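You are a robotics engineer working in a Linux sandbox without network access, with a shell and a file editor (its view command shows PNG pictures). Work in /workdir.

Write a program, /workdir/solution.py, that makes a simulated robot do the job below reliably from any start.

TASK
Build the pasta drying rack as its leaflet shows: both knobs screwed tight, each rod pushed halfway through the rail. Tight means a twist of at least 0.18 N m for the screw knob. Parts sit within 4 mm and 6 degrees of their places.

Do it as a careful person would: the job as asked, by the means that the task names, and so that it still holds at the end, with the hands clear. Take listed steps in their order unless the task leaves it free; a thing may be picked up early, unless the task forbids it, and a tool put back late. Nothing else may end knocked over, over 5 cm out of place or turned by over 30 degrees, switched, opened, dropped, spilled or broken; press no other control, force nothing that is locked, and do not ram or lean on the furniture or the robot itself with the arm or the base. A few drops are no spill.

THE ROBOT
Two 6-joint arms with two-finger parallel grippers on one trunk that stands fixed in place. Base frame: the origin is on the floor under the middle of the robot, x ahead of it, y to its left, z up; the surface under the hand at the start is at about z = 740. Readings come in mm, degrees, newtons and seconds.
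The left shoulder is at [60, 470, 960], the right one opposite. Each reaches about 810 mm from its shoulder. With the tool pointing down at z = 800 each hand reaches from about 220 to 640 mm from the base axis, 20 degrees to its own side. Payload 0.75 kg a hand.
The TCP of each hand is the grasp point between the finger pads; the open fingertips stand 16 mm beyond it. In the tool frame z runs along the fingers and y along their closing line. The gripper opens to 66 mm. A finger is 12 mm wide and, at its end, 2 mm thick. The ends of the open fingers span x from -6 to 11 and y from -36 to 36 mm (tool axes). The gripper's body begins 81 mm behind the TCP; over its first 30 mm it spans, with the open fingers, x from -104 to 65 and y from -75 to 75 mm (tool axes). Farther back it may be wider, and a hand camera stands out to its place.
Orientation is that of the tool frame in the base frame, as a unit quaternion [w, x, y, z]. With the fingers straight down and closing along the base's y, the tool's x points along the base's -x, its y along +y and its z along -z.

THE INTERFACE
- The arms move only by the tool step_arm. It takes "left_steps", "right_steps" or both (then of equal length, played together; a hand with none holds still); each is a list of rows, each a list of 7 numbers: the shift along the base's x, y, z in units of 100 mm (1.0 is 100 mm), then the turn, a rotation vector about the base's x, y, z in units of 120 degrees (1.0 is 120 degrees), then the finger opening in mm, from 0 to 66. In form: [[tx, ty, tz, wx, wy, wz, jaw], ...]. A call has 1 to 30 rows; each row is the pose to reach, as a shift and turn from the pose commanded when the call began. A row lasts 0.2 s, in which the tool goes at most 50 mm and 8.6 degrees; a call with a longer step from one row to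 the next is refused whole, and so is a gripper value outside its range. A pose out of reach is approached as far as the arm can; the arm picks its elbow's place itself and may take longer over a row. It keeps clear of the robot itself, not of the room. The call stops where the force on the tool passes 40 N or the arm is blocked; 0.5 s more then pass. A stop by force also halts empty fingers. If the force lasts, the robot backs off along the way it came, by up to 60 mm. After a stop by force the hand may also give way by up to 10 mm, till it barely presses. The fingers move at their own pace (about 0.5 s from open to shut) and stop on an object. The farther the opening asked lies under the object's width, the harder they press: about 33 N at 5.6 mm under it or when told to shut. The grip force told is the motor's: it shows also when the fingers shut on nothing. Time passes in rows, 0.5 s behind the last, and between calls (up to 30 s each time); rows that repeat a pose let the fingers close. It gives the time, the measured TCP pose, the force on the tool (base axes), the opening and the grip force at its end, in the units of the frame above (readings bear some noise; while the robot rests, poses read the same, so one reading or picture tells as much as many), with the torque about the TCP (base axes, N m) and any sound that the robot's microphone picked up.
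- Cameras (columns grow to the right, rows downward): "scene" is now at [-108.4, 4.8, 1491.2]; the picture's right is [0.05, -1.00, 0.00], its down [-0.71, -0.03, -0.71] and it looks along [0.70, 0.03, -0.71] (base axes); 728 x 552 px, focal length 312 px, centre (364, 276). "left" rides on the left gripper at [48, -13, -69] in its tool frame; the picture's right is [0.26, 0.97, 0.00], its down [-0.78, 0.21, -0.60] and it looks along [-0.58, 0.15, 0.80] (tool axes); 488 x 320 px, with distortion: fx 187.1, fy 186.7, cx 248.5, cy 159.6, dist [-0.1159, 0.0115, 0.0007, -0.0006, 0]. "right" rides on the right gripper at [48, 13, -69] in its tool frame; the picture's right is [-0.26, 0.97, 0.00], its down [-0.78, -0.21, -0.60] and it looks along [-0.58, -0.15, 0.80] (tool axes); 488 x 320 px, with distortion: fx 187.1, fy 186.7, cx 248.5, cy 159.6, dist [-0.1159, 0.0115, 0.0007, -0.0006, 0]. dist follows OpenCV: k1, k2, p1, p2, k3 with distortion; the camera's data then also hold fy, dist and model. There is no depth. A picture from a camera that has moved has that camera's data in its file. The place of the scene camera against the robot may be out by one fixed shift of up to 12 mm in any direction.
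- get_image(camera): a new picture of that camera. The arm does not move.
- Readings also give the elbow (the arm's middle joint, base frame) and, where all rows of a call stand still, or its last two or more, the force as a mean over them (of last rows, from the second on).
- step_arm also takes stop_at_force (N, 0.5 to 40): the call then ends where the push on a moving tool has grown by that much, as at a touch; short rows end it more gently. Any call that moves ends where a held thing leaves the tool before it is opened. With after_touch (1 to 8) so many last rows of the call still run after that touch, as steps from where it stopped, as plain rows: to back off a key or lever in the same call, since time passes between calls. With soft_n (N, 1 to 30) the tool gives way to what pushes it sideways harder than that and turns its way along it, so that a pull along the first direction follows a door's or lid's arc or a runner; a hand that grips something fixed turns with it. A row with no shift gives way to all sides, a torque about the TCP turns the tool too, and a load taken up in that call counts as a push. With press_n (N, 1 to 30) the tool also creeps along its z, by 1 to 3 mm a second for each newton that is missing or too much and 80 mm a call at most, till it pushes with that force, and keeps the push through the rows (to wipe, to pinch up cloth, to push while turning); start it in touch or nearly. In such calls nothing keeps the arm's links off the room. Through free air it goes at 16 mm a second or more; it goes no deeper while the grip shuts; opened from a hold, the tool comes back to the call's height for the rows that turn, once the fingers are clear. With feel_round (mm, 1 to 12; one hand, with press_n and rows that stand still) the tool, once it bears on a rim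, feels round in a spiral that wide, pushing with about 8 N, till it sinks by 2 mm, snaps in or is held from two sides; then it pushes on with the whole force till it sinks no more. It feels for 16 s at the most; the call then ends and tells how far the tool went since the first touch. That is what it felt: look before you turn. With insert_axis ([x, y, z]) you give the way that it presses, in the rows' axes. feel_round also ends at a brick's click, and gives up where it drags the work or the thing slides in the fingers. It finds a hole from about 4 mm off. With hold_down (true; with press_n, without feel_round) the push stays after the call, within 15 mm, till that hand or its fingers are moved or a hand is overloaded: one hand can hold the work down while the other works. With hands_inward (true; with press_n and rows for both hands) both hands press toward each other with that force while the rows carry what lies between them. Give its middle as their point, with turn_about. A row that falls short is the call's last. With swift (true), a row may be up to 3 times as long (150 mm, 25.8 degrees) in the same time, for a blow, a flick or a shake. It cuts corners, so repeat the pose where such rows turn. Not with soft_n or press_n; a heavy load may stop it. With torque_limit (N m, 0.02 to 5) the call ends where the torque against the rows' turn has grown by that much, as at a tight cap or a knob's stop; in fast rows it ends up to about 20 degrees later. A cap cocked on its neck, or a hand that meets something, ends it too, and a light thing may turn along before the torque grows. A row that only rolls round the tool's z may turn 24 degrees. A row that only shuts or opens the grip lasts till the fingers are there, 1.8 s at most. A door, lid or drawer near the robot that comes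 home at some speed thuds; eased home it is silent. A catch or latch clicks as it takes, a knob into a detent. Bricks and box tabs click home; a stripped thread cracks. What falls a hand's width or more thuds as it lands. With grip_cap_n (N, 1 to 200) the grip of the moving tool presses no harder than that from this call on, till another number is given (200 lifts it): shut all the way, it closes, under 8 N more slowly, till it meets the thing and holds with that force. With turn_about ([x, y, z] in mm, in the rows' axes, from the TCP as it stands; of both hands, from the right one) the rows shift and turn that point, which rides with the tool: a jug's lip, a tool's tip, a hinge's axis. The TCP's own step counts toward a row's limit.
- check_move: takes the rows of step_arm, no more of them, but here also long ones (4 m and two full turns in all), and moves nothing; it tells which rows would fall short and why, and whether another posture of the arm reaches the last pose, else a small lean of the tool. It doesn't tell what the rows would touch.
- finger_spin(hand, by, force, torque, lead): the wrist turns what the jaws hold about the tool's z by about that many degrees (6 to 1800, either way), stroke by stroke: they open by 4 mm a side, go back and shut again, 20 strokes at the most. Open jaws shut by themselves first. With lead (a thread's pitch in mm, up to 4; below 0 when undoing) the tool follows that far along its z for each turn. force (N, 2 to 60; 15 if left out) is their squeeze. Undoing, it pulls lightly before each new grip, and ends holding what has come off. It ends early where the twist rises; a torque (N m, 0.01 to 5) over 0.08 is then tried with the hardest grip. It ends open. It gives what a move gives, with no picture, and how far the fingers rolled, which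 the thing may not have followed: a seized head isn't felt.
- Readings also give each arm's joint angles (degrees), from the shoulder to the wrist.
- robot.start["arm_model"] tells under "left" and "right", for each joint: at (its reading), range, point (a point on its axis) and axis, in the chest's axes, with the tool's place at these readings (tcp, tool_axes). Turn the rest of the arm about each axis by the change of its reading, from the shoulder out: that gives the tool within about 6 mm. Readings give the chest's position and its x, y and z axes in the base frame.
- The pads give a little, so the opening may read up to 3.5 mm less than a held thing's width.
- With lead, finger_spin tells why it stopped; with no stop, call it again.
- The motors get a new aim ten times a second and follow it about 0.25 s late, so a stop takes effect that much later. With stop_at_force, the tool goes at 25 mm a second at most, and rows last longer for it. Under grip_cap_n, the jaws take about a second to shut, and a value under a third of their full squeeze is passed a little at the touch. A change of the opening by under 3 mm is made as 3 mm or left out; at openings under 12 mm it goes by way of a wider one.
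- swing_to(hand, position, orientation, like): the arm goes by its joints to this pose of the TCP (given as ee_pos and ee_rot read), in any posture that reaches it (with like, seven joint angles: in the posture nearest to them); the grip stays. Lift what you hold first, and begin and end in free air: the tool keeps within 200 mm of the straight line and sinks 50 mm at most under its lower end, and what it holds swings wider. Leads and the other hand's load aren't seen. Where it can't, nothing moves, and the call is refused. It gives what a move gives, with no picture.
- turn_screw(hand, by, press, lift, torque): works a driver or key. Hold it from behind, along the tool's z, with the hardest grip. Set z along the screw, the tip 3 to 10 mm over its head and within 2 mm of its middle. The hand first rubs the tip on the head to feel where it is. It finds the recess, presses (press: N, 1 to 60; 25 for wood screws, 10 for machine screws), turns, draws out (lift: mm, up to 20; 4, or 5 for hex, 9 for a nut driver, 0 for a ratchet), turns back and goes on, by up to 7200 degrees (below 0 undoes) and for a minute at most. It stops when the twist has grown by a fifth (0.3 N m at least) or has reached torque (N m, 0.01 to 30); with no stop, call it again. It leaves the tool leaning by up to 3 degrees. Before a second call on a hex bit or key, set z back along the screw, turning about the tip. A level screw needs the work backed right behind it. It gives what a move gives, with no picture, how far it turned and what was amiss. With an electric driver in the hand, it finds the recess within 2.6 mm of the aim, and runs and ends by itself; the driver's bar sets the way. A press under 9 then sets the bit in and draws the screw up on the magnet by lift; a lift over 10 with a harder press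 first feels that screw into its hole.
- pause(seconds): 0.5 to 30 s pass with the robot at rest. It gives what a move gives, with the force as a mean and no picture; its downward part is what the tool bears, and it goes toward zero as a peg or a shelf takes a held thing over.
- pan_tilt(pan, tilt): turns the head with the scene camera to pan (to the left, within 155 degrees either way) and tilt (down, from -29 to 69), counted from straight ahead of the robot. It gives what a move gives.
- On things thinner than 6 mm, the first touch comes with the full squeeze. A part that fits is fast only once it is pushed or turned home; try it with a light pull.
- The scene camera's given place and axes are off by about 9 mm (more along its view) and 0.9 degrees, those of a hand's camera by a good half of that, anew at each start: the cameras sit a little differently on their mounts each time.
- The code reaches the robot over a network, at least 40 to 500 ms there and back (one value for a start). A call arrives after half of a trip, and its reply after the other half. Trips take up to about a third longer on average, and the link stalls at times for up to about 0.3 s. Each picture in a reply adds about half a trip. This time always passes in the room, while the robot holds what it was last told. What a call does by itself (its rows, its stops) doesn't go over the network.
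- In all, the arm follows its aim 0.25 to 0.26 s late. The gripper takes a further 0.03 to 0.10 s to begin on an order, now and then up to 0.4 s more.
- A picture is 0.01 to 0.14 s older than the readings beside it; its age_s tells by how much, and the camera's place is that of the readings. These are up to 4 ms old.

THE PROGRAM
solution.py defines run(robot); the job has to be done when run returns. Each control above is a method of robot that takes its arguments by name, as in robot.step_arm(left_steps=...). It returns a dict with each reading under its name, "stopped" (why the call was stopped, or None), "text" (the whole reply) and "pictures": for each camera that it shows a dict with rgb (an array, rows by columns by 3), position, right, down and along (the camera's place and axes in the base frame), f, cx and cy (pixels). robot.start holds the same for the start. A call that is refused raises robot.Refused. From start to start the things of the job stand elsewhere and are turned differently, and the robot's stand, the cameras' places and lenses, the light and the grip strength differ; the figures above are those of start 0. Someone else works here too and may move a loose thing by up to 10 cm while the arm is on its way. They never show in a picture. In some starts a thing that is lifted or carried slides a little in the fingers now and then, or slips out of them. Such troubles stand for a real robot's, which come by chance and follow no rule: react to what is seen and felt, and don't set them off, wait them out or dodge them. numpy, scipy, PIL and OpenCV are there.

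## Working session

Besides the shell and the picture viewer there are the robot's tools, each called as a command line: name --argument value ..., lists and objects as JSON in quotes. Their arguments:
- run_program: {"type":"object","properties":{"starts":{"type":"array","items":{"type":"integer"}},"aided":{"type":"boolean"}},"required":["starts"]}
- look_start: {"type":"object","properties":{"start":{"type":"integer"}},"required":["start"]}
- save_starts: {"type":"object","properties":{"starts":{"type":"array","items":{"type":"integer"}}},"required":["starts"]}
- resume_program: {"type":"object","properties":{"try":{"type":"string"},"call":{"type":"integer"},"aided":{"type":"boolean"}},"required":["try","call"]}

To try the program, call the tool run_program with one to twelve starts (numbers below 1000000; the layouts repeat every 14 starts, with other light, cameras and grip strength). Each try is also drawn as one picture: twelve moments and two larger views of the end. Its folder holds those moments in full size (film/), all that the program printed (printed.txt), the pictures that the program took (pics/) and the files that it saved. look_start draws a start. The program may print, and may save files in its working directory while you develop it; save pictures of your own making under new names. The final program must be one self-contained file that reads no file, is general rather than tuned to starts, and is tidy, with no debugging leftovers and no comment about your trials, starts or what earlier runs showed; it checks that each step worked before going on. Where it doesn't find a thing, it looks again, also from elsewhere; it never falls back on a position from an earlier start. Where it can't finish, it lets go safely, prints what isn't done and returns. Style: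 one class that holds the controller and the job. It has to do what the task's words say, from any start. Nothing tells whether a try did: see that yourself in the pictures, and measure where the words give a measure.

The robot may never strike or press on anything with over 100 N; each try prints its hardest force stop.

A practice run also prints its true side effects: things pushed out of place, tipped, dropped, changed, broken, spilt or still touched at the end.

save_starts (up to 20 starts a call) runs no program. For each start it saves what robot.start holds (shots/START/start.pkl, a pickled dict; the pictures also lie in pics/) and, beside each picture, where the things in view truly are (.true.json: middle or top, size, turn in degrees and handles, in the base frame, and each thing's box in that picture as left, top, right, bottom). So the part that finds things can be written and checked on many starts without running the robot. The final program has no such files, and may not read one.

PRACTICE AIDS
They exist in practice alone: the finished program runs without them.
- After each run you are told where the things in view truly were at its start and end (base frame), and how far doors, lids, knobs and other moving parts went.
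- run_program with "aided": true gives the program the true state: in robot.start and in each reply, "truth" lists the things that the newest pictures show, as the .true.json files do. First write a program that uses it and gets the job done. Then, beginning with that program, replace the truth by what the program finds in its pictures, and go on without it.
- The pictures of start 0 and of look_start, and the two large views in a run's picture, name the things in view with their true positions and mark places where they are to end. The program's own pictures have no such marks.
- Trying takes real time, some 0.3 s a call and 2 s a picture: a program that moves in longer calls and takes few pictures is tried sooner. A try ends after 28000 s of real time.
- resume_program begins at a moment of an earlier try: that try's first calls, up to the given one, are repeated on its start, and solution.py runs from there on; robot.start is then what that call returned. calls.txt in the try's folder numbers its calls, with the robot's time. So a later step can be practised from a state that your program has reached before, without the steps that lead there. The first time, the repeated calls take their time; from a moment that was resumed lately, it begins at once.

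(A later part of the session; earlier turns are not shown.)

```bash
cd /workdir; cat src/f_hand.py
```

```text
    # ------------------------------------------------------------ handling parts

    def access(self, hand, tools, opening, ignore=()):
        """How awkward it is to come to these tool poses, or to leave them, along the fingers."""
        return self.strain(hand, tools, opening, ignore) + self.strain(hand, tools @ pose(-BACK * Z), opening, ignore, 18)

    def choose(self, name, hands, hold, places, stand_off, place_costs=0.0):
        """The best hand, grip and place for taking a part to one of these places, or None."""
        options, tools = [], self.where(name) @ hold.grips
        for hand in hands:
            pick = 1 + tools[:, 2, 2] + self.access(hand, tools, hold.opening) + self.strain(hand, pose(50 * Z) @ tools, hold.opening)
            pick += self.rng.uniform(0, self.unrest, len(pick))
            good = np.argsort(pick)[:np.isfinite(pick).sum()]
            good = np.r_[good[:15], self.rng.permutation(good[15:])[:45]]
            ends = places[:, None] @ hold.grips[good]
            total = pick[good] + np.reshape(place_costs, (-1, 1))
            total = (total + self.access(hand, ends, hold.opening, [name])
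                     + self.strain(hand, pose(stand_off) @ ends, hold.opening, [name]))
            if np.isfinite(total).any():
                place, k = np.unravel_index(total.argmin(), total.shape)
                options.append(SimpleNamespace(cost=total.min(), name=name, hand=hand, hold=hold,
                                               grip=hold.grips[good[k]], place=place))
        return cheapest(options)

    def landmarks(self, name):
        """The parts that fix the camera's pose, and last the one that is looked for."""
        return [n for n in self.parts() if n != name and self.nodes[n].kind in ("base", "rail", "post")
                and self.nodes[n].parent not in HANDS] + [name]

    def sight(self, hand, name, slack):
        """Looks at a part that the hand is near, and which may have been shifted by about so much."""
        play = self.resting(self.where(name), slack, spin=slack * (3 if name.startswith("post") else 1))
        if not self.look(hand, self.landmarks(name), {name: play}).fits[name].seen:
            self.suspects.add(name)
            raise Setback(f"the {name} is not where it was")

    def take(self, plan):
        """Closes the hand on a part, after two looks at it from near by; returns the grip made."""
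        name, hand = plan.name, plan.hand

        def goal(back):
            T = self.where(name) @ plan.grip
            tips = carry(T, lattice((-6, 11), (-plan.hold.opening / 2, plan.hold.opening / 2), [16]))
            return pose(max(TABLE + 0.5 - tips[:, 2].min(), 0) * Z) @ T @ pose(-back * Z)

        self.jaw[hand] = OPEN
        hovers = np.array([goal(back) for back in (80, 60, 40)])
        self.travel(hand, self.reach(hand, hovers[(self.strain(hand, hovers, OPEN) + [0, 1, 2]).argmin()]))
        self.sight(hand, name, 3)
        self.jaw[hand] = plan.hold.opening
        self.glide(hand, goal(32), 20)
        self.sight(hand, name, 2)
        self.glide(hand, goal(16))
        self.settle(hand, goal(16), (1.2, 1.2, 4))
        if not self.glide(hand, goal(0), 6):
            raise Setback(f"the hand met something on its way to the {name}")
        self.settle(hand, goal(0), (1.5, 1.5, 2))
        self.set_jaw(hand, 0)
        if not self.grips(hand, plan.hold):
            self.suspects.add(name)
            raise Setback(f"the hand missed the {name}")
        return plan.grip @ nudge(twist(inv(self.where(name) @ plan.grip) @ self.where(hand)) * [1, 0, 1, 0, 1, 0])

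    def grips(self, hand, hold):
        return abs(self.opening[hand] - hold.width + 1) < 4

    def grasp(self, plan):
        """Takes a part, which from now on goes with the hand."""
        self.add(plan.name, plan.hand, inv(self.take(plan)), np.zeros(6), self.nodes[plan.name].kind)
        slot = self.nodes[plan.name].slot
        self.P[slot, slot] = self.slip(plan.name, 1.5)

    def fetch(self, plan):
        """Takes a part and lifts it."""
        self.grasp(plan)
        self.glide(plan.hand, pose(15 * Z) @ self.where(plan.hand), 6)
        self.glide(plan.hand, pose(35 * Z) @ self.where(plan.hand), 15)
        self.check_grip(plan.name, [plan.hand])

    def slip(self, name, size):
        """Covariance of a part's slip between the pads."""
        A = adjoint(inv(self.nodes[name].T) @ pose(PAD))
        return A @ np.diag(np.square(np.array([1, 0.2, 1, 0.4, 1.5, 0.4]) * size)) @ A.T

    def check_grip(self, name, cameras):
        """Sees how a part now sits in the fingers; returns the other parts that were seen, too."""
        node, seen, missed = self.nodes[name], set(), False
        if self.opening[node.parent] < 2.5:
            raise Setback(f"the {name} has slipped out")
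        for camera in cameras:
            view = self.look(camera, self.landmarks(name), {name: self.slip(name, 2.5)})
            if not view.fits[name].seen:
                view.fits.update(self.track(view, [name], {name: self.slip(name, 7)}))
            seen |= {n for n, fit in view.fits.items() if fit.seen}
            missed |= view.fits[name].wrong > 0.25
        if name not in seen and (missed or len(cameras) > 1):
            raise Setback(f"the {name} has shifted in the fingers")
        return seen

    def let_go(self, hand, opening):
        self.set_jaw(hand, opening)
        self.glide(hand, self.where(hand) @ pose(-20 * Z), 7)
        self.glide(hand, self.where(hand) @ pose((20 - BACK) * Z), 15)

    def set_down(self, name, place):
        """Stands the held part on the table."""
        node = self.nodes[name]
        hand = node.parent

        def goal(height):
            return pose(height * Z) @ place @ inv(node.T)

        self.travel(hand, self.reach(hand, goal(45)))
        self.look(hand, self.landmarks(name), {name: self.slip(name, 3)})
        self.glide(hand, goal(10))
        self.glide(hand, goal(-1.5), 4, push=-1.0 * Z)
        T = pose([*self.where(name)[:2, 3] - place[:2, 3], 0]) @ place
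        self.add(name, None, T, self.resting(T, 2), node.kind)
        self.let_go(hand, min(max(self.opening[hand] + 22, 36), OPEN))
        self.sight(hand, name, 1)

    def free_places(self, name, wish, lie):
        """Free places on the table for a part, and their costs, of which wish gives a share."""
        kind, room, n = self.nodes[name].kind, self.room([name]), 3000
        spots = self.rng.uniform([240, -450, TABLE], [620, 450, TABLE], (n, 3))
        yaws, spins = self.rng.uniform(-180, 180, (2, n, 1))
        places = pose(spots, yaws * Z) @ lie @ pose(turn=spins * SHAPES[kind].axis)
        free = room(carry(places, SHAPES[kind].inside) @ [1, 1j, 0]).min(1)
        way = np.linalg.norm(spots - self.where(name)[:3, 3], axis=1)
        costs = wish(places) + 2 * np.maximum(1 - free / 90, 0) + way / 600 + 100 * (free < 25)
        best = np.argsort(costs)[:120]
        return places[best], costs[best]

    def relocate(self, name, wish):
        """Moves a part to a free spot of the table, if a hand can; wish gives a cost for each place."""
        shape = SHAPES[self.nodes[name].kind]
        for lie in shape.stands:
            places, costs = self.free_places(name, wish, lie)
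            plan = cheapest(self.choose(name, HANDS, hold, places, 45 * Z, costs) for hold in shape.holds)
            if plan:
                self.fetch(plan)
                self.set_down(name, places[plan.place])
                return True
        return False

    def bring_near(self, kind, hands, wish=lambda places: 0):
        """Moves a loose part of a kind to where these hands have it within good reach."""
        if not any(self.relocate(name, lambda places: self.within_reach(hands, places) + wish(places))
                   for name in sorted(self.loose(kind), key=lambda n: self.within_reach(hands, self.where(n)[None])[0])):
            raise Setback(f"no {kind} is within reach")

    def put_down(self, name):
        """Puts a held part on the table, wherever the hand can."""
        node = self.nodes[name]
        hand = node.parent
        for lie in SHAPES[node.kind].stands + SHAPES[node.kind].lies:
            places, costs = self.free_places(name, lambda places: self.within_reach([hand], places), lie)
            tools = pose(6 * Z) @ places @ inv(node.T)
            costs += self.access(hand, tools, OPEN) + self.strain(hand, pose(39 * Z) @ tools, OPEN)
            if np.isfinite(costs).any():
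                return self.set_down(name, places[costs.argmin()])
        raise Setback(f"there is no place for the {name}")

    @staticmethod
    def within_reach(hands, places):
        """A cost for places, by how far they lie from the best ground of all these hands.

        A part that lies on its side is best turned with its top toward the arm.
        """
        return np.max([((np.linalg.norm(way, axis=1) - 450) / 90)**2 + 3 * (places[:, :2, 2] * unit(way)).sum(1)
                       for hand in hands for way in [places[:, :2, 3] - SHOULDER[hand][:2]]], 0)

    def drag(self, end, centres, directions):
        """Drags the base through these poses by one socket; tells whether a hand can do that."""
        hold, rack, options = SHAPES["base"].holds[0], ["base 1"] + self.mounted(), []
        track = pose(np.c_[centres.real, centres.imag, np.full(len(centres), TABLE)],
                     np.outer(np.angle(directions, deg=True), Z))
        grips = pose(end * SOCKET_X * X) @ hold.grips
        for hand in HANDS:
            tools = self.where("base 1") @ grips
            cost = (1 + tools[:, 2, 2] + self.access(hand, tools, hold.opening) + self.access(hand, track[-1] @ grips, hold.opening, rack)
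                    + 2 * self.strain(hand, track[:, None] @ grips, hold.opening, rack).max(0))
            cost[np.abs(np.diff(self.reach(hand, track[:, None] @ grips), axis=0)).max((0, 2), initial=0) > 40] = np.inf
            options.append(SimpleNamespace(cost=cost.min(), name="base 1", hand=hand, hold=hold, grip=grips[cost.argmin()]))
        plan = cheapest(options)
        if plan.cost == np.inf:
            return False
        hand, grip = plan.hand, self.take(plan)
        path = self.reach(hand, track @ grip)
        self.drive(hand, path[~np.isnan(path[:, 0])], 12, push=0 * Z)
        d = twist(self.where(hand) @ inv(grip))
        T = pose([d[0], d[1], TABLE], d[5] * Z)
        self.add("base 1", None, T, self.resting(T, 5), "base")
        self.let_go(hand, hold.opening)
        self.look("scene", self.landmarks("base 1"))
        self.sight(hand, "base 1", 1)
        return True

    def move_base(self):
        """Drags the base a stroke nearer to where both arms can work, or moves a knob out of its way."""
        rack, knobs = ["base 1"] + self.mounted(), self.loose("knob")
        plans, bold = self.drag_plans(rack), self.drag_plans(rack + knobs)
        if bold[0][0] + 3 < plans[0][0]:
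            swept = np.concatenate([np.ravel(z + u * np.linspace(-110, 110, 6)[:, None]) for _, z, u in bold[0][1]]
                                   + [[complex(*self.where("base 1")[:2, 3])]])

            def distance(places):
                return np.abs(places[:, 0, 3, None] + 1j * places[:, 1, 3, None] - swept).min(1)

            name = min(knobs, key=lambda n: distance(self.where(n)[None])[0])
            if self.relocate(name, lambda places: np.minimum(*(self.within_reach([h], places) for h in HANDS))
                             + np.maximum(140 - distance(places), 0) / 10):
                return
        for _, strokes in plans[:60]:
            if not strokes:
                break
            if self.drag(*strokes[0]):
                return
        self.bench = self.where("base 1")
```

```bash
cd /workdir; cat src/g_build.py src/z_run.py
```

```text
    # ------------------------------------------------------------ putting parts together

    def offset(self, name):
        """How far a part is from its seat, as a twist in the seat's frame."""
        seat = self.seats[name]
        return twist(inv(self.where(seat.host) @ seat.T) @ self.where(name))

    def left(self, name):
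        """How far a part still has to go along its way."""
        return -self.offset(name)[:3] @ self.seats[name].way

    def shortfall(self, name):
        """How far a part is from home; a rod can also have gone too far."""
        return abs(self.left(name)) if name.startswith("rod") else self.left(name)

    def scatter(self, name, covariance=None):
        """How uncertain a part's tips are against its seat: across its way, and along it."""
        seat = self.seats[name]
        if covariance is None:
            covariance = self.doubt(name, seat.host)
        tips = np.array([(A @ covariance @ A.T)[:3, :3] for tip in seat.tips for A in [adjoint(pose(-tip))]])
        along = tips @ seat.way @ seat.way
        return np.sqrt([(np.trace(tips, axis1=1, axis2=2) - along).max(), along.max()])

    def observe(self, name):
        """Posts the free hand where its camera tells most about how a held part meets its seat."""
        seat, hand, T = self.seats[name], self.nodes[name].parent, self.where(name)
        poses = [self.aim_at(name, left) for left in np.linspace(0, seat.depth + 30, 3)]
        claimed = np.vstack([self.q[hand], self.reach(hand, np.array(poses + [poses[0] @ pose(-50 * Z)]))])
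        known = inv(self.doubt(name, seat.host))
        shown = {n: (self.nodes[n].kind, self.where(n), self.surroundings(n)) for n in [name] + seat.guides}

        def information(view, n):
            weight, J = self.contour(view, *shown[n])[3:]
            pull = J.T @ weight / 0.4**2
            A = (J.T * weight) @ J / 0.4**2 - np.outer(pull, pull) / (weight.sum() / 0.4**2 + 16)
            to_part = adjoint(inv(shown[n][1]) @ T)
            return to_part.T @ self.temper(view, A, len(J)) @ A @ to_part * (len(J) > 20) + 1e-4 * np.eye(6)

        def worth(view):
            noise = inv(information(view, name)) + inv(sum(information(view, n) for n in seat.guides))
            across, along = self.scatter(name, inv(known + inv(noise)))
            return -np.hypot(across, along) - 0.015 * view.effort

        mouth = carry(self.where(seat.host) @ seat.T @ pose(-seat.depth * seat.way), seat.tips)
        points = np.vstack([mouth, carry(T, seat.tips)])
        self.visit(OTHER[hand], self.viewpoints(OTHER[hand], points, (120, 260), (10, 70), 25, claimed[~np.isnan(claimed[:, 0])]), worth)

    def aim_at(self, name, left):
        """The tool pose that brings the held part so far short of its seat.

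        Once the part has entered, the seat guides it, and only a slip along its way counts.
        """
        seat, grip = self.seats[name], self.nodes[name].T
        if seat.entered is not None:
            grip = seat.entered @ pose((inv(seat.entered) @ grip)[:3, 3] @ seat.way * seat.way)
        return self.where(seat.host) @ seat.T @ pose(-left * seat.way) @ inv(grip)

    def measure(self, name, limits=np.inf):
        """How far a held part is seen to be short of its seat, looking from new sides till it is so certain."""
        hand = self.nodes[name].parent
        seen = self.check_grip(name, [hand, OTHER[hand]])
        for _ in range(2):
            if not seen.intersection(self.seats[name].guides) or (self.scatter(name) > limits).any():
                self.observe(name)
                seen |= self.check_grip(name, [OTHER[hand]])
        log("   offset", self.offset(name), "sd", self.scatter(name).round(2).tolist())
        return self.left(name)

    def advance(self, name, left, pace, push=None, limits=np.inf):
        """Moves the held part to so far short of its seat; returns how far short it is seen to be."""
        hand, goal = self.nodes[name].parent, self.aim_at(name, left)
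        if np.isnan(self.reach(hand, goal)[0]):
            raise Setback(f"the {name} can't be brought to its place in this grip")
        self.glide(hand, goal, pace, push)
        return self.measure(name, limits)

    def back_out(self, name):
        """Draws a held part straight back till it is clear of its seat."""
        seat, hand = self.seats[name], self.nodes[name].parent
        way = self.where(seat.host)[:3, :3] @ seat.T[:3, :3] @ seat.way
        self.glide(hand, pose((self.left(name) - seat.depth - 25) * way) @ self.where(hand), 6, 0 * Z)
        seat.entered = None

    def insert(self, plan, **seat):
        """Fetches a part and slides it into a seat.

        The seat is a pose T on a host. The part gets there along a way (in its own frame), by a
        depth, with its tips ahead; the guides are the parts that show where it has to go in.
        """
        name, hand, depth = plan.name, plan.hand, seat["depth"]
        seat = self.seats[name] = SimpleNamespace(hold=plan.hold, entered=None, **seat)
        self.fetch(plan)
        self.travel(hand, self.reach(hand, self.aim_at(name, depth + 30)))
        self.check_grip(name, [hand])
        for attempt in range(9):
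            if attempt % 2 == 0:
                self.observe(name)
            self.advance(name, depth + 16, 10, limits=(0.8, 1.5))
            self.advance(name, depth + 5, 6)
            grip = self.nodes[name].T
            if self.advance(name, depth - 7, 3, 0 * Z) < depth - 2.7:
                seat.entered = grip
                if self.slide(name) if name.startswith("rod") else self.push_home(name):
                    return self.release(name)
            self.back_out(name)
        raise Setback(f"the {name} does not go in")

    def push_home(self, name):
        """Pushes the held part the rest of its way; tells whether it got there."""
        return any(self.advance(name, -beyond, 5, 0 * Z) < 2 for beyond in (4, 8, 12))

    def slide(self, name):
        """Slides a rod along in a light grip, which slips before the rod can jam and tip the rack.

        Tells whether the rod is far enough in to stay.
        """
        node, seat = self.nodes[name], self.seats[name]
        self.set_jaw(node.parent, 0, LIGHT_GRIP)
        for _ in range(10):
            left = self.left(name)
            if abs(left) < 1.2 or np.linalg.norm((inv(seat.entered) @ node.T)[:3, 3]) > 14:
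                break
            step = np.clip(left + 0.5 * np.sign(left), -35, 35)
            self.P[node.slot, node.slot] += np.diag(np.square([0.5 + 0.06 * abs(step), 0, 0, 0, 0, 0]))
            self.advance(name, left - step, 6, 0 * Z, (np.inf, 1 if abs(left) < 35 else 3))
        if self.left(name) < seat.depth - 25:
            return True
        self.set_jaw(node.parent, 0)
        return False

    def release(self, name):
        """Lets go of a part that is in its seat, and sees how it stays there."""
        seat, node = self.seats[name], self.nodes[name]
        hand, seat.entered = node.parent, None
        self.glide(hand, self.where(hand), 5, 0 * Z)
        self.add(name, seat.host, self.relative(name, seat.host)[0], np.r_[1 + np.abs(seat.way), 1, 1, 1], node.kind)
        if node.kind == "post":
            # Its foot stands on the socket's floor, which no picture shows.
            self.fuse(name, seat.host, seat.T, np.diag([2, 2, 100, 0, 0, 0]), np.zeros(6))
        self.let_go(hand, seat.hold.opening)
        if not any([self.look(camera, self.landmarks(name)).fits[name].seen for camera in (hand, OTHER[hand])]):
            self.suspects.add(name)
            raise Setback(f"the {name} did not stay in its place")
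        log("   final", self.offset(name), self.scatter(name))

    def reseat(self, name):
        """Takes a part that sits short of its seat, or beyond it, and slides it there."""
        seat = self.seats[name]
        plan = self.choose(name, HANDS, seat.hold, (self.where(seat.host) @ seat.T)[None], 0 * Z)
        if plan is None:
            raise Setback(f"the {name} is out of place and out of reach")
        self.grasp(plan)
        seat.entered = inv(self.where(plan.hand)) @ self.where(seat.host) @ seat.T @ pose(-self.left(name) * seat.way)
        self.observe(name)
        if not (self.slide(name) if name.startswith("rod") else self.push_home(name)):
            self.back_out(name)
            raise Setback(f"the {name} does not go home")
        self.release(name)

    def set_post(self):
        taken = [np.sign(self.seats[n].T[0, 3]) for n in self.mounted("post")]
        seats = np.concatenate([pose((s * SOCKET_X, 0, SOCKET_FLOOR)) @ turns(Z, 4) for s in (-1, 1) if s not in taken])
        places, depth = self.where("base 1") @ seats, COLLAR_TOP - SOCKET_FLOOR
        plan = cheapest(self.choose(n, HANDS, SHAPES["post"].holds[0], places, (depth + 30) * Z, -places[:, 1, 3] / 100)
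                        for n in self.loose("post"))
        if plan is None:
            return self.bring_near("post", ["right"])
        self.insert(plan, host="base 1", T=seats[plan.place], way=-Z, depth=depth,
                    tips=lattice((-13, 13), (-13, 13), [0]), guides=["base 1"])

    def set_rail(self):
        a, b = sorted((carry(self.nodes[n].T, STUD_TOP * Z[None])[0] for n in self.parts("post")), key=lambda p: p[0])
        middle = [*(a + b)[:2] / 2, SOCKET_FLOOR + POST_HEIGHT + RAIL_HEIGHT / 2]
        seats = pose(middle, np.arctan2(b[1] - a[1], b[0] - a[0]) / DEG * Z) @ turns(Z, 2)
        depth = STUD_TOP - POST_HEIGHT
        plan = self.choose("rail 1", HANDS, SHAPES["rail"].holds[0], self.where("base 1") @ seats, (depth + 30) * Z)
        if plan is None:
            return self.bring_near("rail", ["right"])
        self.insert(plan, host="base 1", T=seats[plan.place], way=-Z, depth=depth,
                    tips=lattice((-SOCKET_X, SOCKET_X), [0], [-RAIL_HEIGHT / 2]), guides=self.parts("post"))

    def set_knob(self):
        """Puts a knob on a free stud, as far as it goes without turning."""
        taken = [self.nodes[n].parent for n in self.mounted("knob")]
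        seats = [(n, pose((KNOB_SEAT + THREAD) * Z) @ T) for n in self.parts("post") if n not in taken for T in turns(Z, 12)]
        places, depth = np.array([self.where(n) @ T for n, T in seats]), STUD_TOP - KNOB_SEAT - THREAD
        plan = cheapest(self.choose(n, HANDS, SHAPES["knob"].holds[0], places, (depth + 30) * Z) for n in self.loose("knob"))
        if plan is None:
            return self.bring_near("knob", HANDS)
        host, T = seats[plan.place]
        self.insert(plan, host=host, T=T, way=-Z, depth=depth, tips=np.zeros((1, 3)), guides=[host, "rail 1"])

    def tighten(self, name):
        """Screws a knob down in long strokes of the wrist, then twists it till the fingers slip."""
        hold, host = SHAPES["knob"].holds[0], self.nodes[name].parent
        upright = hold.grips[hold.grips[:, 2, 2] < -0.999]
        height = np.clip(self.nodes[name].T[2, 3] - KNOB_SEAT, 0, THREAD)

        def goal(grip, above=0):
            return self.where(host) @ pose((KNOB_SEAT + height + above) * Z) @ grip

        hand = min(HANDS, key=lambda h: self.strain(h, goal(upright), 44, [name]).min())
        wound = np.abs(self.reach(hand, goal(upright, 40))[:, 5] - SIDE[hand] * STROKE / 2)
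        grip = upright[np.nan_to_num(wound, nan=999).argmin()]
        self.go_home(OTHER[hand])
        self.jaw[hand] = hold.opening
        self.travel(hand, self.reach(hand, goal(grip, 40)))
        self.sight(hand, name, 0.5)
        self.glide(hand, goal(grip, 20))
        self.glide(hand, goal(grip), 6)
        snug = False
        for _ in range(14):
            self.settle(hand, goal(grip), (1.2, 1.2, 2))
            self.set_jaw(hand, 0)
            if not self.grips(hand, hold):
                break
            if snug:
                torque = max(self.roll(hand, 12, 4)[0] for _ in range(2))
                log("   torque", torque, self.opening[hand], twist(inv(goal(grip)) @ self.where(hand)))
                if torque > TIGHT:
                    self.tight.add(name)
                    break
            else:
                torque, stopped = self.roll(hand, STROKE, torque_limit=0.2)
                snug = torque > 0.15 or stopped
                height = 0 if snug else max(height - STROKE / 360, 0)
                log("   stroke", self.reply["time"], self.reply[hand + "_wrist_torque"], self.opening[hand], twist(inv(goal(grip)) @ self.where(hand)))
            self.set_jaw(hand, 44)
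            self.roll(hand, twist(inv(self.where(hand)) @ goal(grip) @ about(Z, STROKE / 2))[5] - STROKE / 2)
        self.add(name, host, pose((KNOB_SEAT + height) * Z), [0.3, 0.3, 2, 0.3, 0.3, 0.1], "knob")
        self.let_go(hand, hold.opening)
        self.sight(hand, name, 0.5)
        log("   final", twist(self.nodes[name].T))
        if name not in self.tight:
            raise Setback(f"the {name} does not get tight")

    def set_rod(self):
        """Pushes a rod halfway through the rail, filling the holes from right to left."""
        rail, depth, rolls = self.where("rail 1"), ROD_HALF + 13, np.arange(-15, 16, 5)
        front = about(Z, -90 * np.sign(rail[1, 0]))
        taken = [round((inv(front) @ self.seats[n].T)[1, 3] / HOLE_PITCH) for n in self.mounted("rod")]
        hole = min(k for k in range(-3, 4) if k not in taken)
        seats, plans = front @ pose(hole * HOLE_PITCH * Y) @ about(X, rolls), []
        for name in self.loose("rod"):
            for hold, flip in zip(SHAPES["rod"].holds, turns(Z, 2)):
                plans.append(self.choose(name, ["left"], hold, rail @ seats @ flip, -(depth + 30) * (rail @ front)[:3, 0],
                                         0.3 * (rolls / 15)**2 + self.where(name)[1, 3] / 60))
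                if plans[-1]:
                    plans[-1].flip = flip
        plan = cheapest(plans)
        if plan is None:
            return self.bring_near("rod", ["left"], lambda places: 4 * places[:, 1, 0]**2)
        self.insert(plan, host="rail 1", T=seats[plan.place] @ plan.flip, way=plan.flip[:3, 0], depth=depth,
                    tips=carry(plan.flip, ROD_HALF * X[None]), guides=["rail 1"])

    # ------------------------------------------------------------ the job

    def withdraw(self, hand):
        """Gets a hand out of whatever it was at, puts down what it holds, and takes it home."""
        self.regain(hand)
        held = [n for n in self.parts() if self.nodes[n].parent == hand]
        seat = self.seats.get(held[0]) if held else None
        if seat and seat.entered is not None and self.left(held[0]) < max(seat.depth - 25, 8):
            self.suspects.update(held)
            self.release(held[0])
        elif held and self.opening[hand] > 2.5:
            self.set_jaw(hand, 0)
            if seat and np.linalg.norm(self.offset(held[0])[:3]) < seat.depth + 20:
                self.back_out(held[0])
            self.put_down(held[0])
        elif self.clearance(hand, self.q[hand], self.obstacles(hand)) < 25 or self.jaw[hand] == 0:
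            self.forget(held)
            self.let_go(hand, min(self.opening[hand] + 14, OPEN) if self.jaw[hand] == 0 else self.jaw[hand])
        self.jaw[hand] = OPEN
        self.go_home(hand)

    def recover(self):
        for hand in sorted(HANDS, key=lambda h: self.jaw[h] == 0):
            self.withdraw(hand)
        self.scan()

    def verify(self):
        """Looks the finished rack over from both sides."""
        for name in self.mounted("rod"):
            slot = self.nodes[name].slot
            self.P[slot.start, slot.start] += 9
        views = self.inspect(self.parts())
        self.suspects = {n for n in self.mounted() if not any(view.fits[n].seen for view in views) or self.scatter(n)[1] > 1.5}
        log("   verify", {n: np.r_[self.offset(n), self.scatter(n)].round(1).tolist() for n in self.mounted()}, self.suspects)
        self.prune(views)

    def next_step(self):
        """What there is to do next, by the leaflet's order; None when the rack is built."""
        if "base 1" in self.parts() and np.any(np.array(gap(self.bench, self.where("base 1"))) > [25, 8]):
            return self.move_base
        for name in self.mounted():
            if name.startswith("knob") and name not in self.tight:
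                return lambda: self.tighten(name)
            if self.shortfall(name) > 2.5:
                return lambda: self.reseat(name)
        for kind, step in (("post", self.set_post), ("rail", self.set_rail), ("knob", self.set_knob), ("rod", self.set_rod)):
            if len(self.mounted(kind)) < SHAPES[kind].count:
                return step if self.loose(kind) and "base 1" in self.parts() else self.scan
        return None

    def unfinished(self):
        missing = [f"{shape.count - len(self.mounted(kind))} {kind}(s) not mounted" for kind, shape in SHAPES.items()
                   if kind != "base" and len(self.mounted(kind)) < shape.count]
        return (missing + [f"{n} not tight" for n in self.mounted("knob") if n not in self.tight]
                + [f"{n} out of place" for n in self.mounted() if self.shortfall(n) > 2.5])

    def run(self):
        self.wake_up()
        self.work(self.scan)

    def work(self, step):
        setbacks = 0
        while setbacks < 16 and self.reply["time"] < PATIENCE:
            try:
                mounted = len(self.mounted())
                step()
                self.unrest *= len(self.mounted()) <= mounted
                checked, step = step == self.verify, self.next_step()
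                if step is None and checked:
                    break
                step = step or self.verify
            except Exception as trouble:
                log("SETBACK", trouble, "" if isinstance(trouble, (Setback, self.robot.Refused)) else _tb.format_exc())
                print("Setback:", trouble)
                step, setbacks, self.unrest = self.recover, setbacks + 1, self.unrest + 0.7
        for hand in HANDS:
            try:
                self.withdraw(hand)
            except Exception as trouble:
                print("Setback:", trouble)
        print("Not done: " + ", ".join(self.unfinished()) if self.unfinished() else "The rack is built.")


def run(robot):
    PastaRack(robot).run()
```

```bash
cd /workdir; cat dev/e11.py; cat dev/harness.py; cat dev/lg.sh dev/sm.sh dev/build.py dev/resume.py
```

```text
def _main(d):
    r=np.random.default_rng(int(abs(d.reply['left_ee_pos'][0]*1000+d.reply['right_ee_pos'][1]*10)))
    todo={'rod':int(r.integers(1,4)), str(r.choice(['knob','knob','post','rail'])):1}; tilt=r.random()<0.6
    log('FORCED',todo,tilt)
    def fetch(s,plan):
        PastaRack.fetch(s,plan); kind=plan.name.split()[0]; todo[kind]=todo.get(kind,0)-1
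        if todo[kind]==0:
            if kind=='knob' and tilt: s.glide(plan.hand,s.where(plan.hand)@about(Y,25 if s.where(plan.hand)[2,0]>-.1 else -25))
            log('FORCED DROP',plan.name,twist(s.where(plan.name))); s.set_jaw(plan.hand,s.opening[plan.hand]+8); s.send(plan.hand,np.array([s.aim[plan.hand]]*3)); s.set_jaw(plan.hand,0); s.check_grip(plan.name,[plan.hand])
    Dev.fetch=fetch
    d.run()

# ================= dev harness
import pickle as _pk, time as _time, base64 as _b64, traceback as _tb, copy as _copy
np.set_printoptions(suppress=True,linewidth=250,precision=1)
_REAL=6000
_LOG=open('log.txt','w')
def log(*a):
    print(*a,file=_LOG); _LOG.flush()
class _Robot:
    def __init__(s,r): s.r=r; s.n=_CALL0; s.start=r.start; s.Refused=r.Refused; s.truth=None; s.said=set(); s.t0=_time.time()
    def __getattr__(s,k):
        f=getattr(s.r,k)
        def g(**kw):
            if _time.time()-s.t0>_REAL or _time.process_time()>500 or s.n-_CALL0>1500: raise KeyboardInterrupt('dev time guard')
            s.n+=1; r=f(**kw)
            if k=='get_image': s.pic=r['pictures'][kw['camera']]; s.truth=r.get('truth')
            else:
                odd=[l for l in r['text'].split('\n') if not l.startswith(('time','left_','right_','chest','head','left joints','right joints'))]
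                new=[l for l in odd if l not in s.said or 'so far' not in l]; s.said|=set(odd)
                if new: log(f'   #{s.n} {k} TEXT',new)
            return r
        return g
_SKIP=('robot','photos','moves')
class Dev(PastaRack):
    def state(s): return _pk.dumps({k:({a:b for a,b in v.items() if a not in('pictures','truth')} if k=='reply' else v) for k,v in s.__dict__.items() if k not in _SKIP})
    def mark(s,tag):
        log(f'== CHECKPOINT {tag} call {s.robot.n} t={s.reply["time"]}'); open(f'ck_{s.robot.n}.pkl','wb').write(s.state())
    def photo(s,camera):
        st=s.state(); v=super().photo(camera); v.camera=camera; v.n=s.robot.n
        pic=dict(s.robot.pic); pic['rgb']=cv2.imencode('.png',pic['rgb'])[1]
        _pk.dump(dict(camera=camera,state=st,pic=pic,truth=s.robot.truth),open(f'ph_{v.n:03d}.pkl','wb')); return v
    def track(s,view,names,play):
        before={n:s.where(n) for n in names}; T0=view.T
        r=super().track(view,names,play); _pk.dump((view.T,view.balls,r),open(f'fit_{view.n:03d}.pkl','wb'))
        log(f' #{view.n} look {view.camera} dcam',twist(inv(T0)@view.T),' '.join(f"{n.replace(' ','')}:{x.matched}/{x.shown}{'w%d'%(100*x.wrong) if x.wrong>.05 else ''}{('M' if x.moved else '') if x.seen else '!'}"+(f"({gap(before[n],s.where(n))[0]:.1f}mm,{gap(before[n],s.where(n))[1]:.1f}d)" if gap(before[n],s.where(n))[0]>.9 or gap(before[n],s.where(n))[1]>.9 and n[0]!='k' else '') for n,x in r.items() if x.shown and (x.seen or x.shown>14)))
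        return r
    def drive(s,hand,path,*a,**k):
        q0=s.q[hand]; t0=s.reply['time']; r=super().drive(hand,path,*a,**k); q=s.q[hand]
        e=s.where(hand)[:3,3]-s.true_links(hand,path[-1])[6,:3,3]
        s.moves.append((hand,q0,path[-1],q,joint_angles(hand,s.aim[hand]),s.heading[hand].copy(),k.get('push',a[1] if len(a)>1 else None) is None,np.r_[s.reply[hand+'_wrist_force'],s.reply[hand+'_wrist_torque']]))
        log(f' #{s.robot.n} drive {hand} t={s.reply["time"]} ({s.reply["time"]-t0:.1f}) at',s.where(hand)[:3,3],'err',e,'dq',q-path[-1],'F',s.reply[hand+'_wrist_force'],'w',s.opening[hand],'' if r else 'STOPPED')
        return r
    def search(s,kind,views,count,lies):
        t=_time.time(); r=super().search(kind,views,count,lies); log(f' search {kind} {len(r)}/{count} in {_time.time()-t:.1f}s',*[twist(T)[[0,1,2,5]] for T in r]); return r
def _wrap(name):
    f=getattr(PastaRack,name)
    def g(s,*a,**k):
        s.mark(name+' '+' '.join(x for x in a if isinstance(x,str))); return f(s,*a,**k)
    setattr(Dev,name,g)
for _n in _MARKS:
    if hasattr(PastaRack,_n): _wrap(_n)
def run(robot):
    t=_time.time(); r=_Robot(robot)
    if _STATE:
        d=Dev.__new__(Dev); d.__dict__.update(_pk.loads(_b64.b64decode(_STATE))); d.robot=r
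    else: d=Dev(r)
    d.moves=[]
    try: _main(d)
    except BaseException: log(_tb.format_exc()); print(_tb.format_exc()[-600:])
    d.mark('end'); _pk.dump(d.moves,open('moves.pkl','wb'))
    for n in d.parts(): log(n,twist(d.where(n)))
    print('real',round(_time.time()-t),'cpu',round(_time.process_time()))
#!/bin/bash
# lg.sh run start from_call [to_call]
f=/workdir/runs/$(printf %03d $1)_start$2/log.txt
awk -v a=${3:-0} -v b=${4:-99999} '{ if (match($0,/#[0-9]+/)) n=substr($0,RSTART+1,RLENGTH-1)+0; if (n>=a && n<=b) print }' $f | grep -v '^\(rod\|post\|rail\|knob\|base\) [0-9] \[' | grep -v '^    \|^  File' | sed 's/  */ /g; s/\[ /[/g; s/ \]/]/g; s/-0\. /0 /g; s/\. / /g; s/\.\]/]/g'
#!/bin/bash
# sm.sh run : one line per start
for d in /workdir/runs/$(printf %03d $1)_start*; do
echo "## ${d##*start}: $(grep -a 'CHECKPOINT\|SETBACK\|Error' $d/log.txt | sed 's/== CHECKPOINT //; s/ call /#/; s/ t=.*//; s/set_//; s/SETBACK/!!/; s/  */ /g; s/ #/#/; s/move_base/mb/; s/tighten knob ./ti/; s/relocate/reloc/' | tr '\n' ' ') t=$(grep -a 'CHECKPOINT end' $d/log.txt | sed 's/.*t=//')"
done
# build.py [exp.py] [checkpoint.pkl]  -> solution.py with dev harness;  build.py final -> clean
import sys,glob,base64,os,re
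R=os.path.dirname(os.path.abspath(__file__))+'/..'
src=''.join(open(f).read() for f in sorted(glob.glob(R+'/src/[a-z]_*.py')))
if sys.argv[1:]!=['final']:
    exp=[a for a in sys.argv[1:] if a.endswith('.py')]; ck=[a for a in sys.argv[1:] if a.endswith('.pkl')]
    src+=f"\n_STATE={base64.b64encode(open(ck[0],'rb').read()) if ck else None!r}\n_CALL0={int(re.findall(r'ck_(\d+)',ck[0])[0]) if ck else 0}\n_MARKS='scan move_base set_post set_rail set_knob set_rod tighten reseat relocate recover verify'.split()\n"
    src+=open(R+'/dev/harness.py').read()+(open(exp[0]).read() if exp else '\ndef _main(d): d.run()\n')
open(R+'/solution.py','w').write(src); compile(src,'s','exec')
def _main(d): d.work(lambda: None)
```

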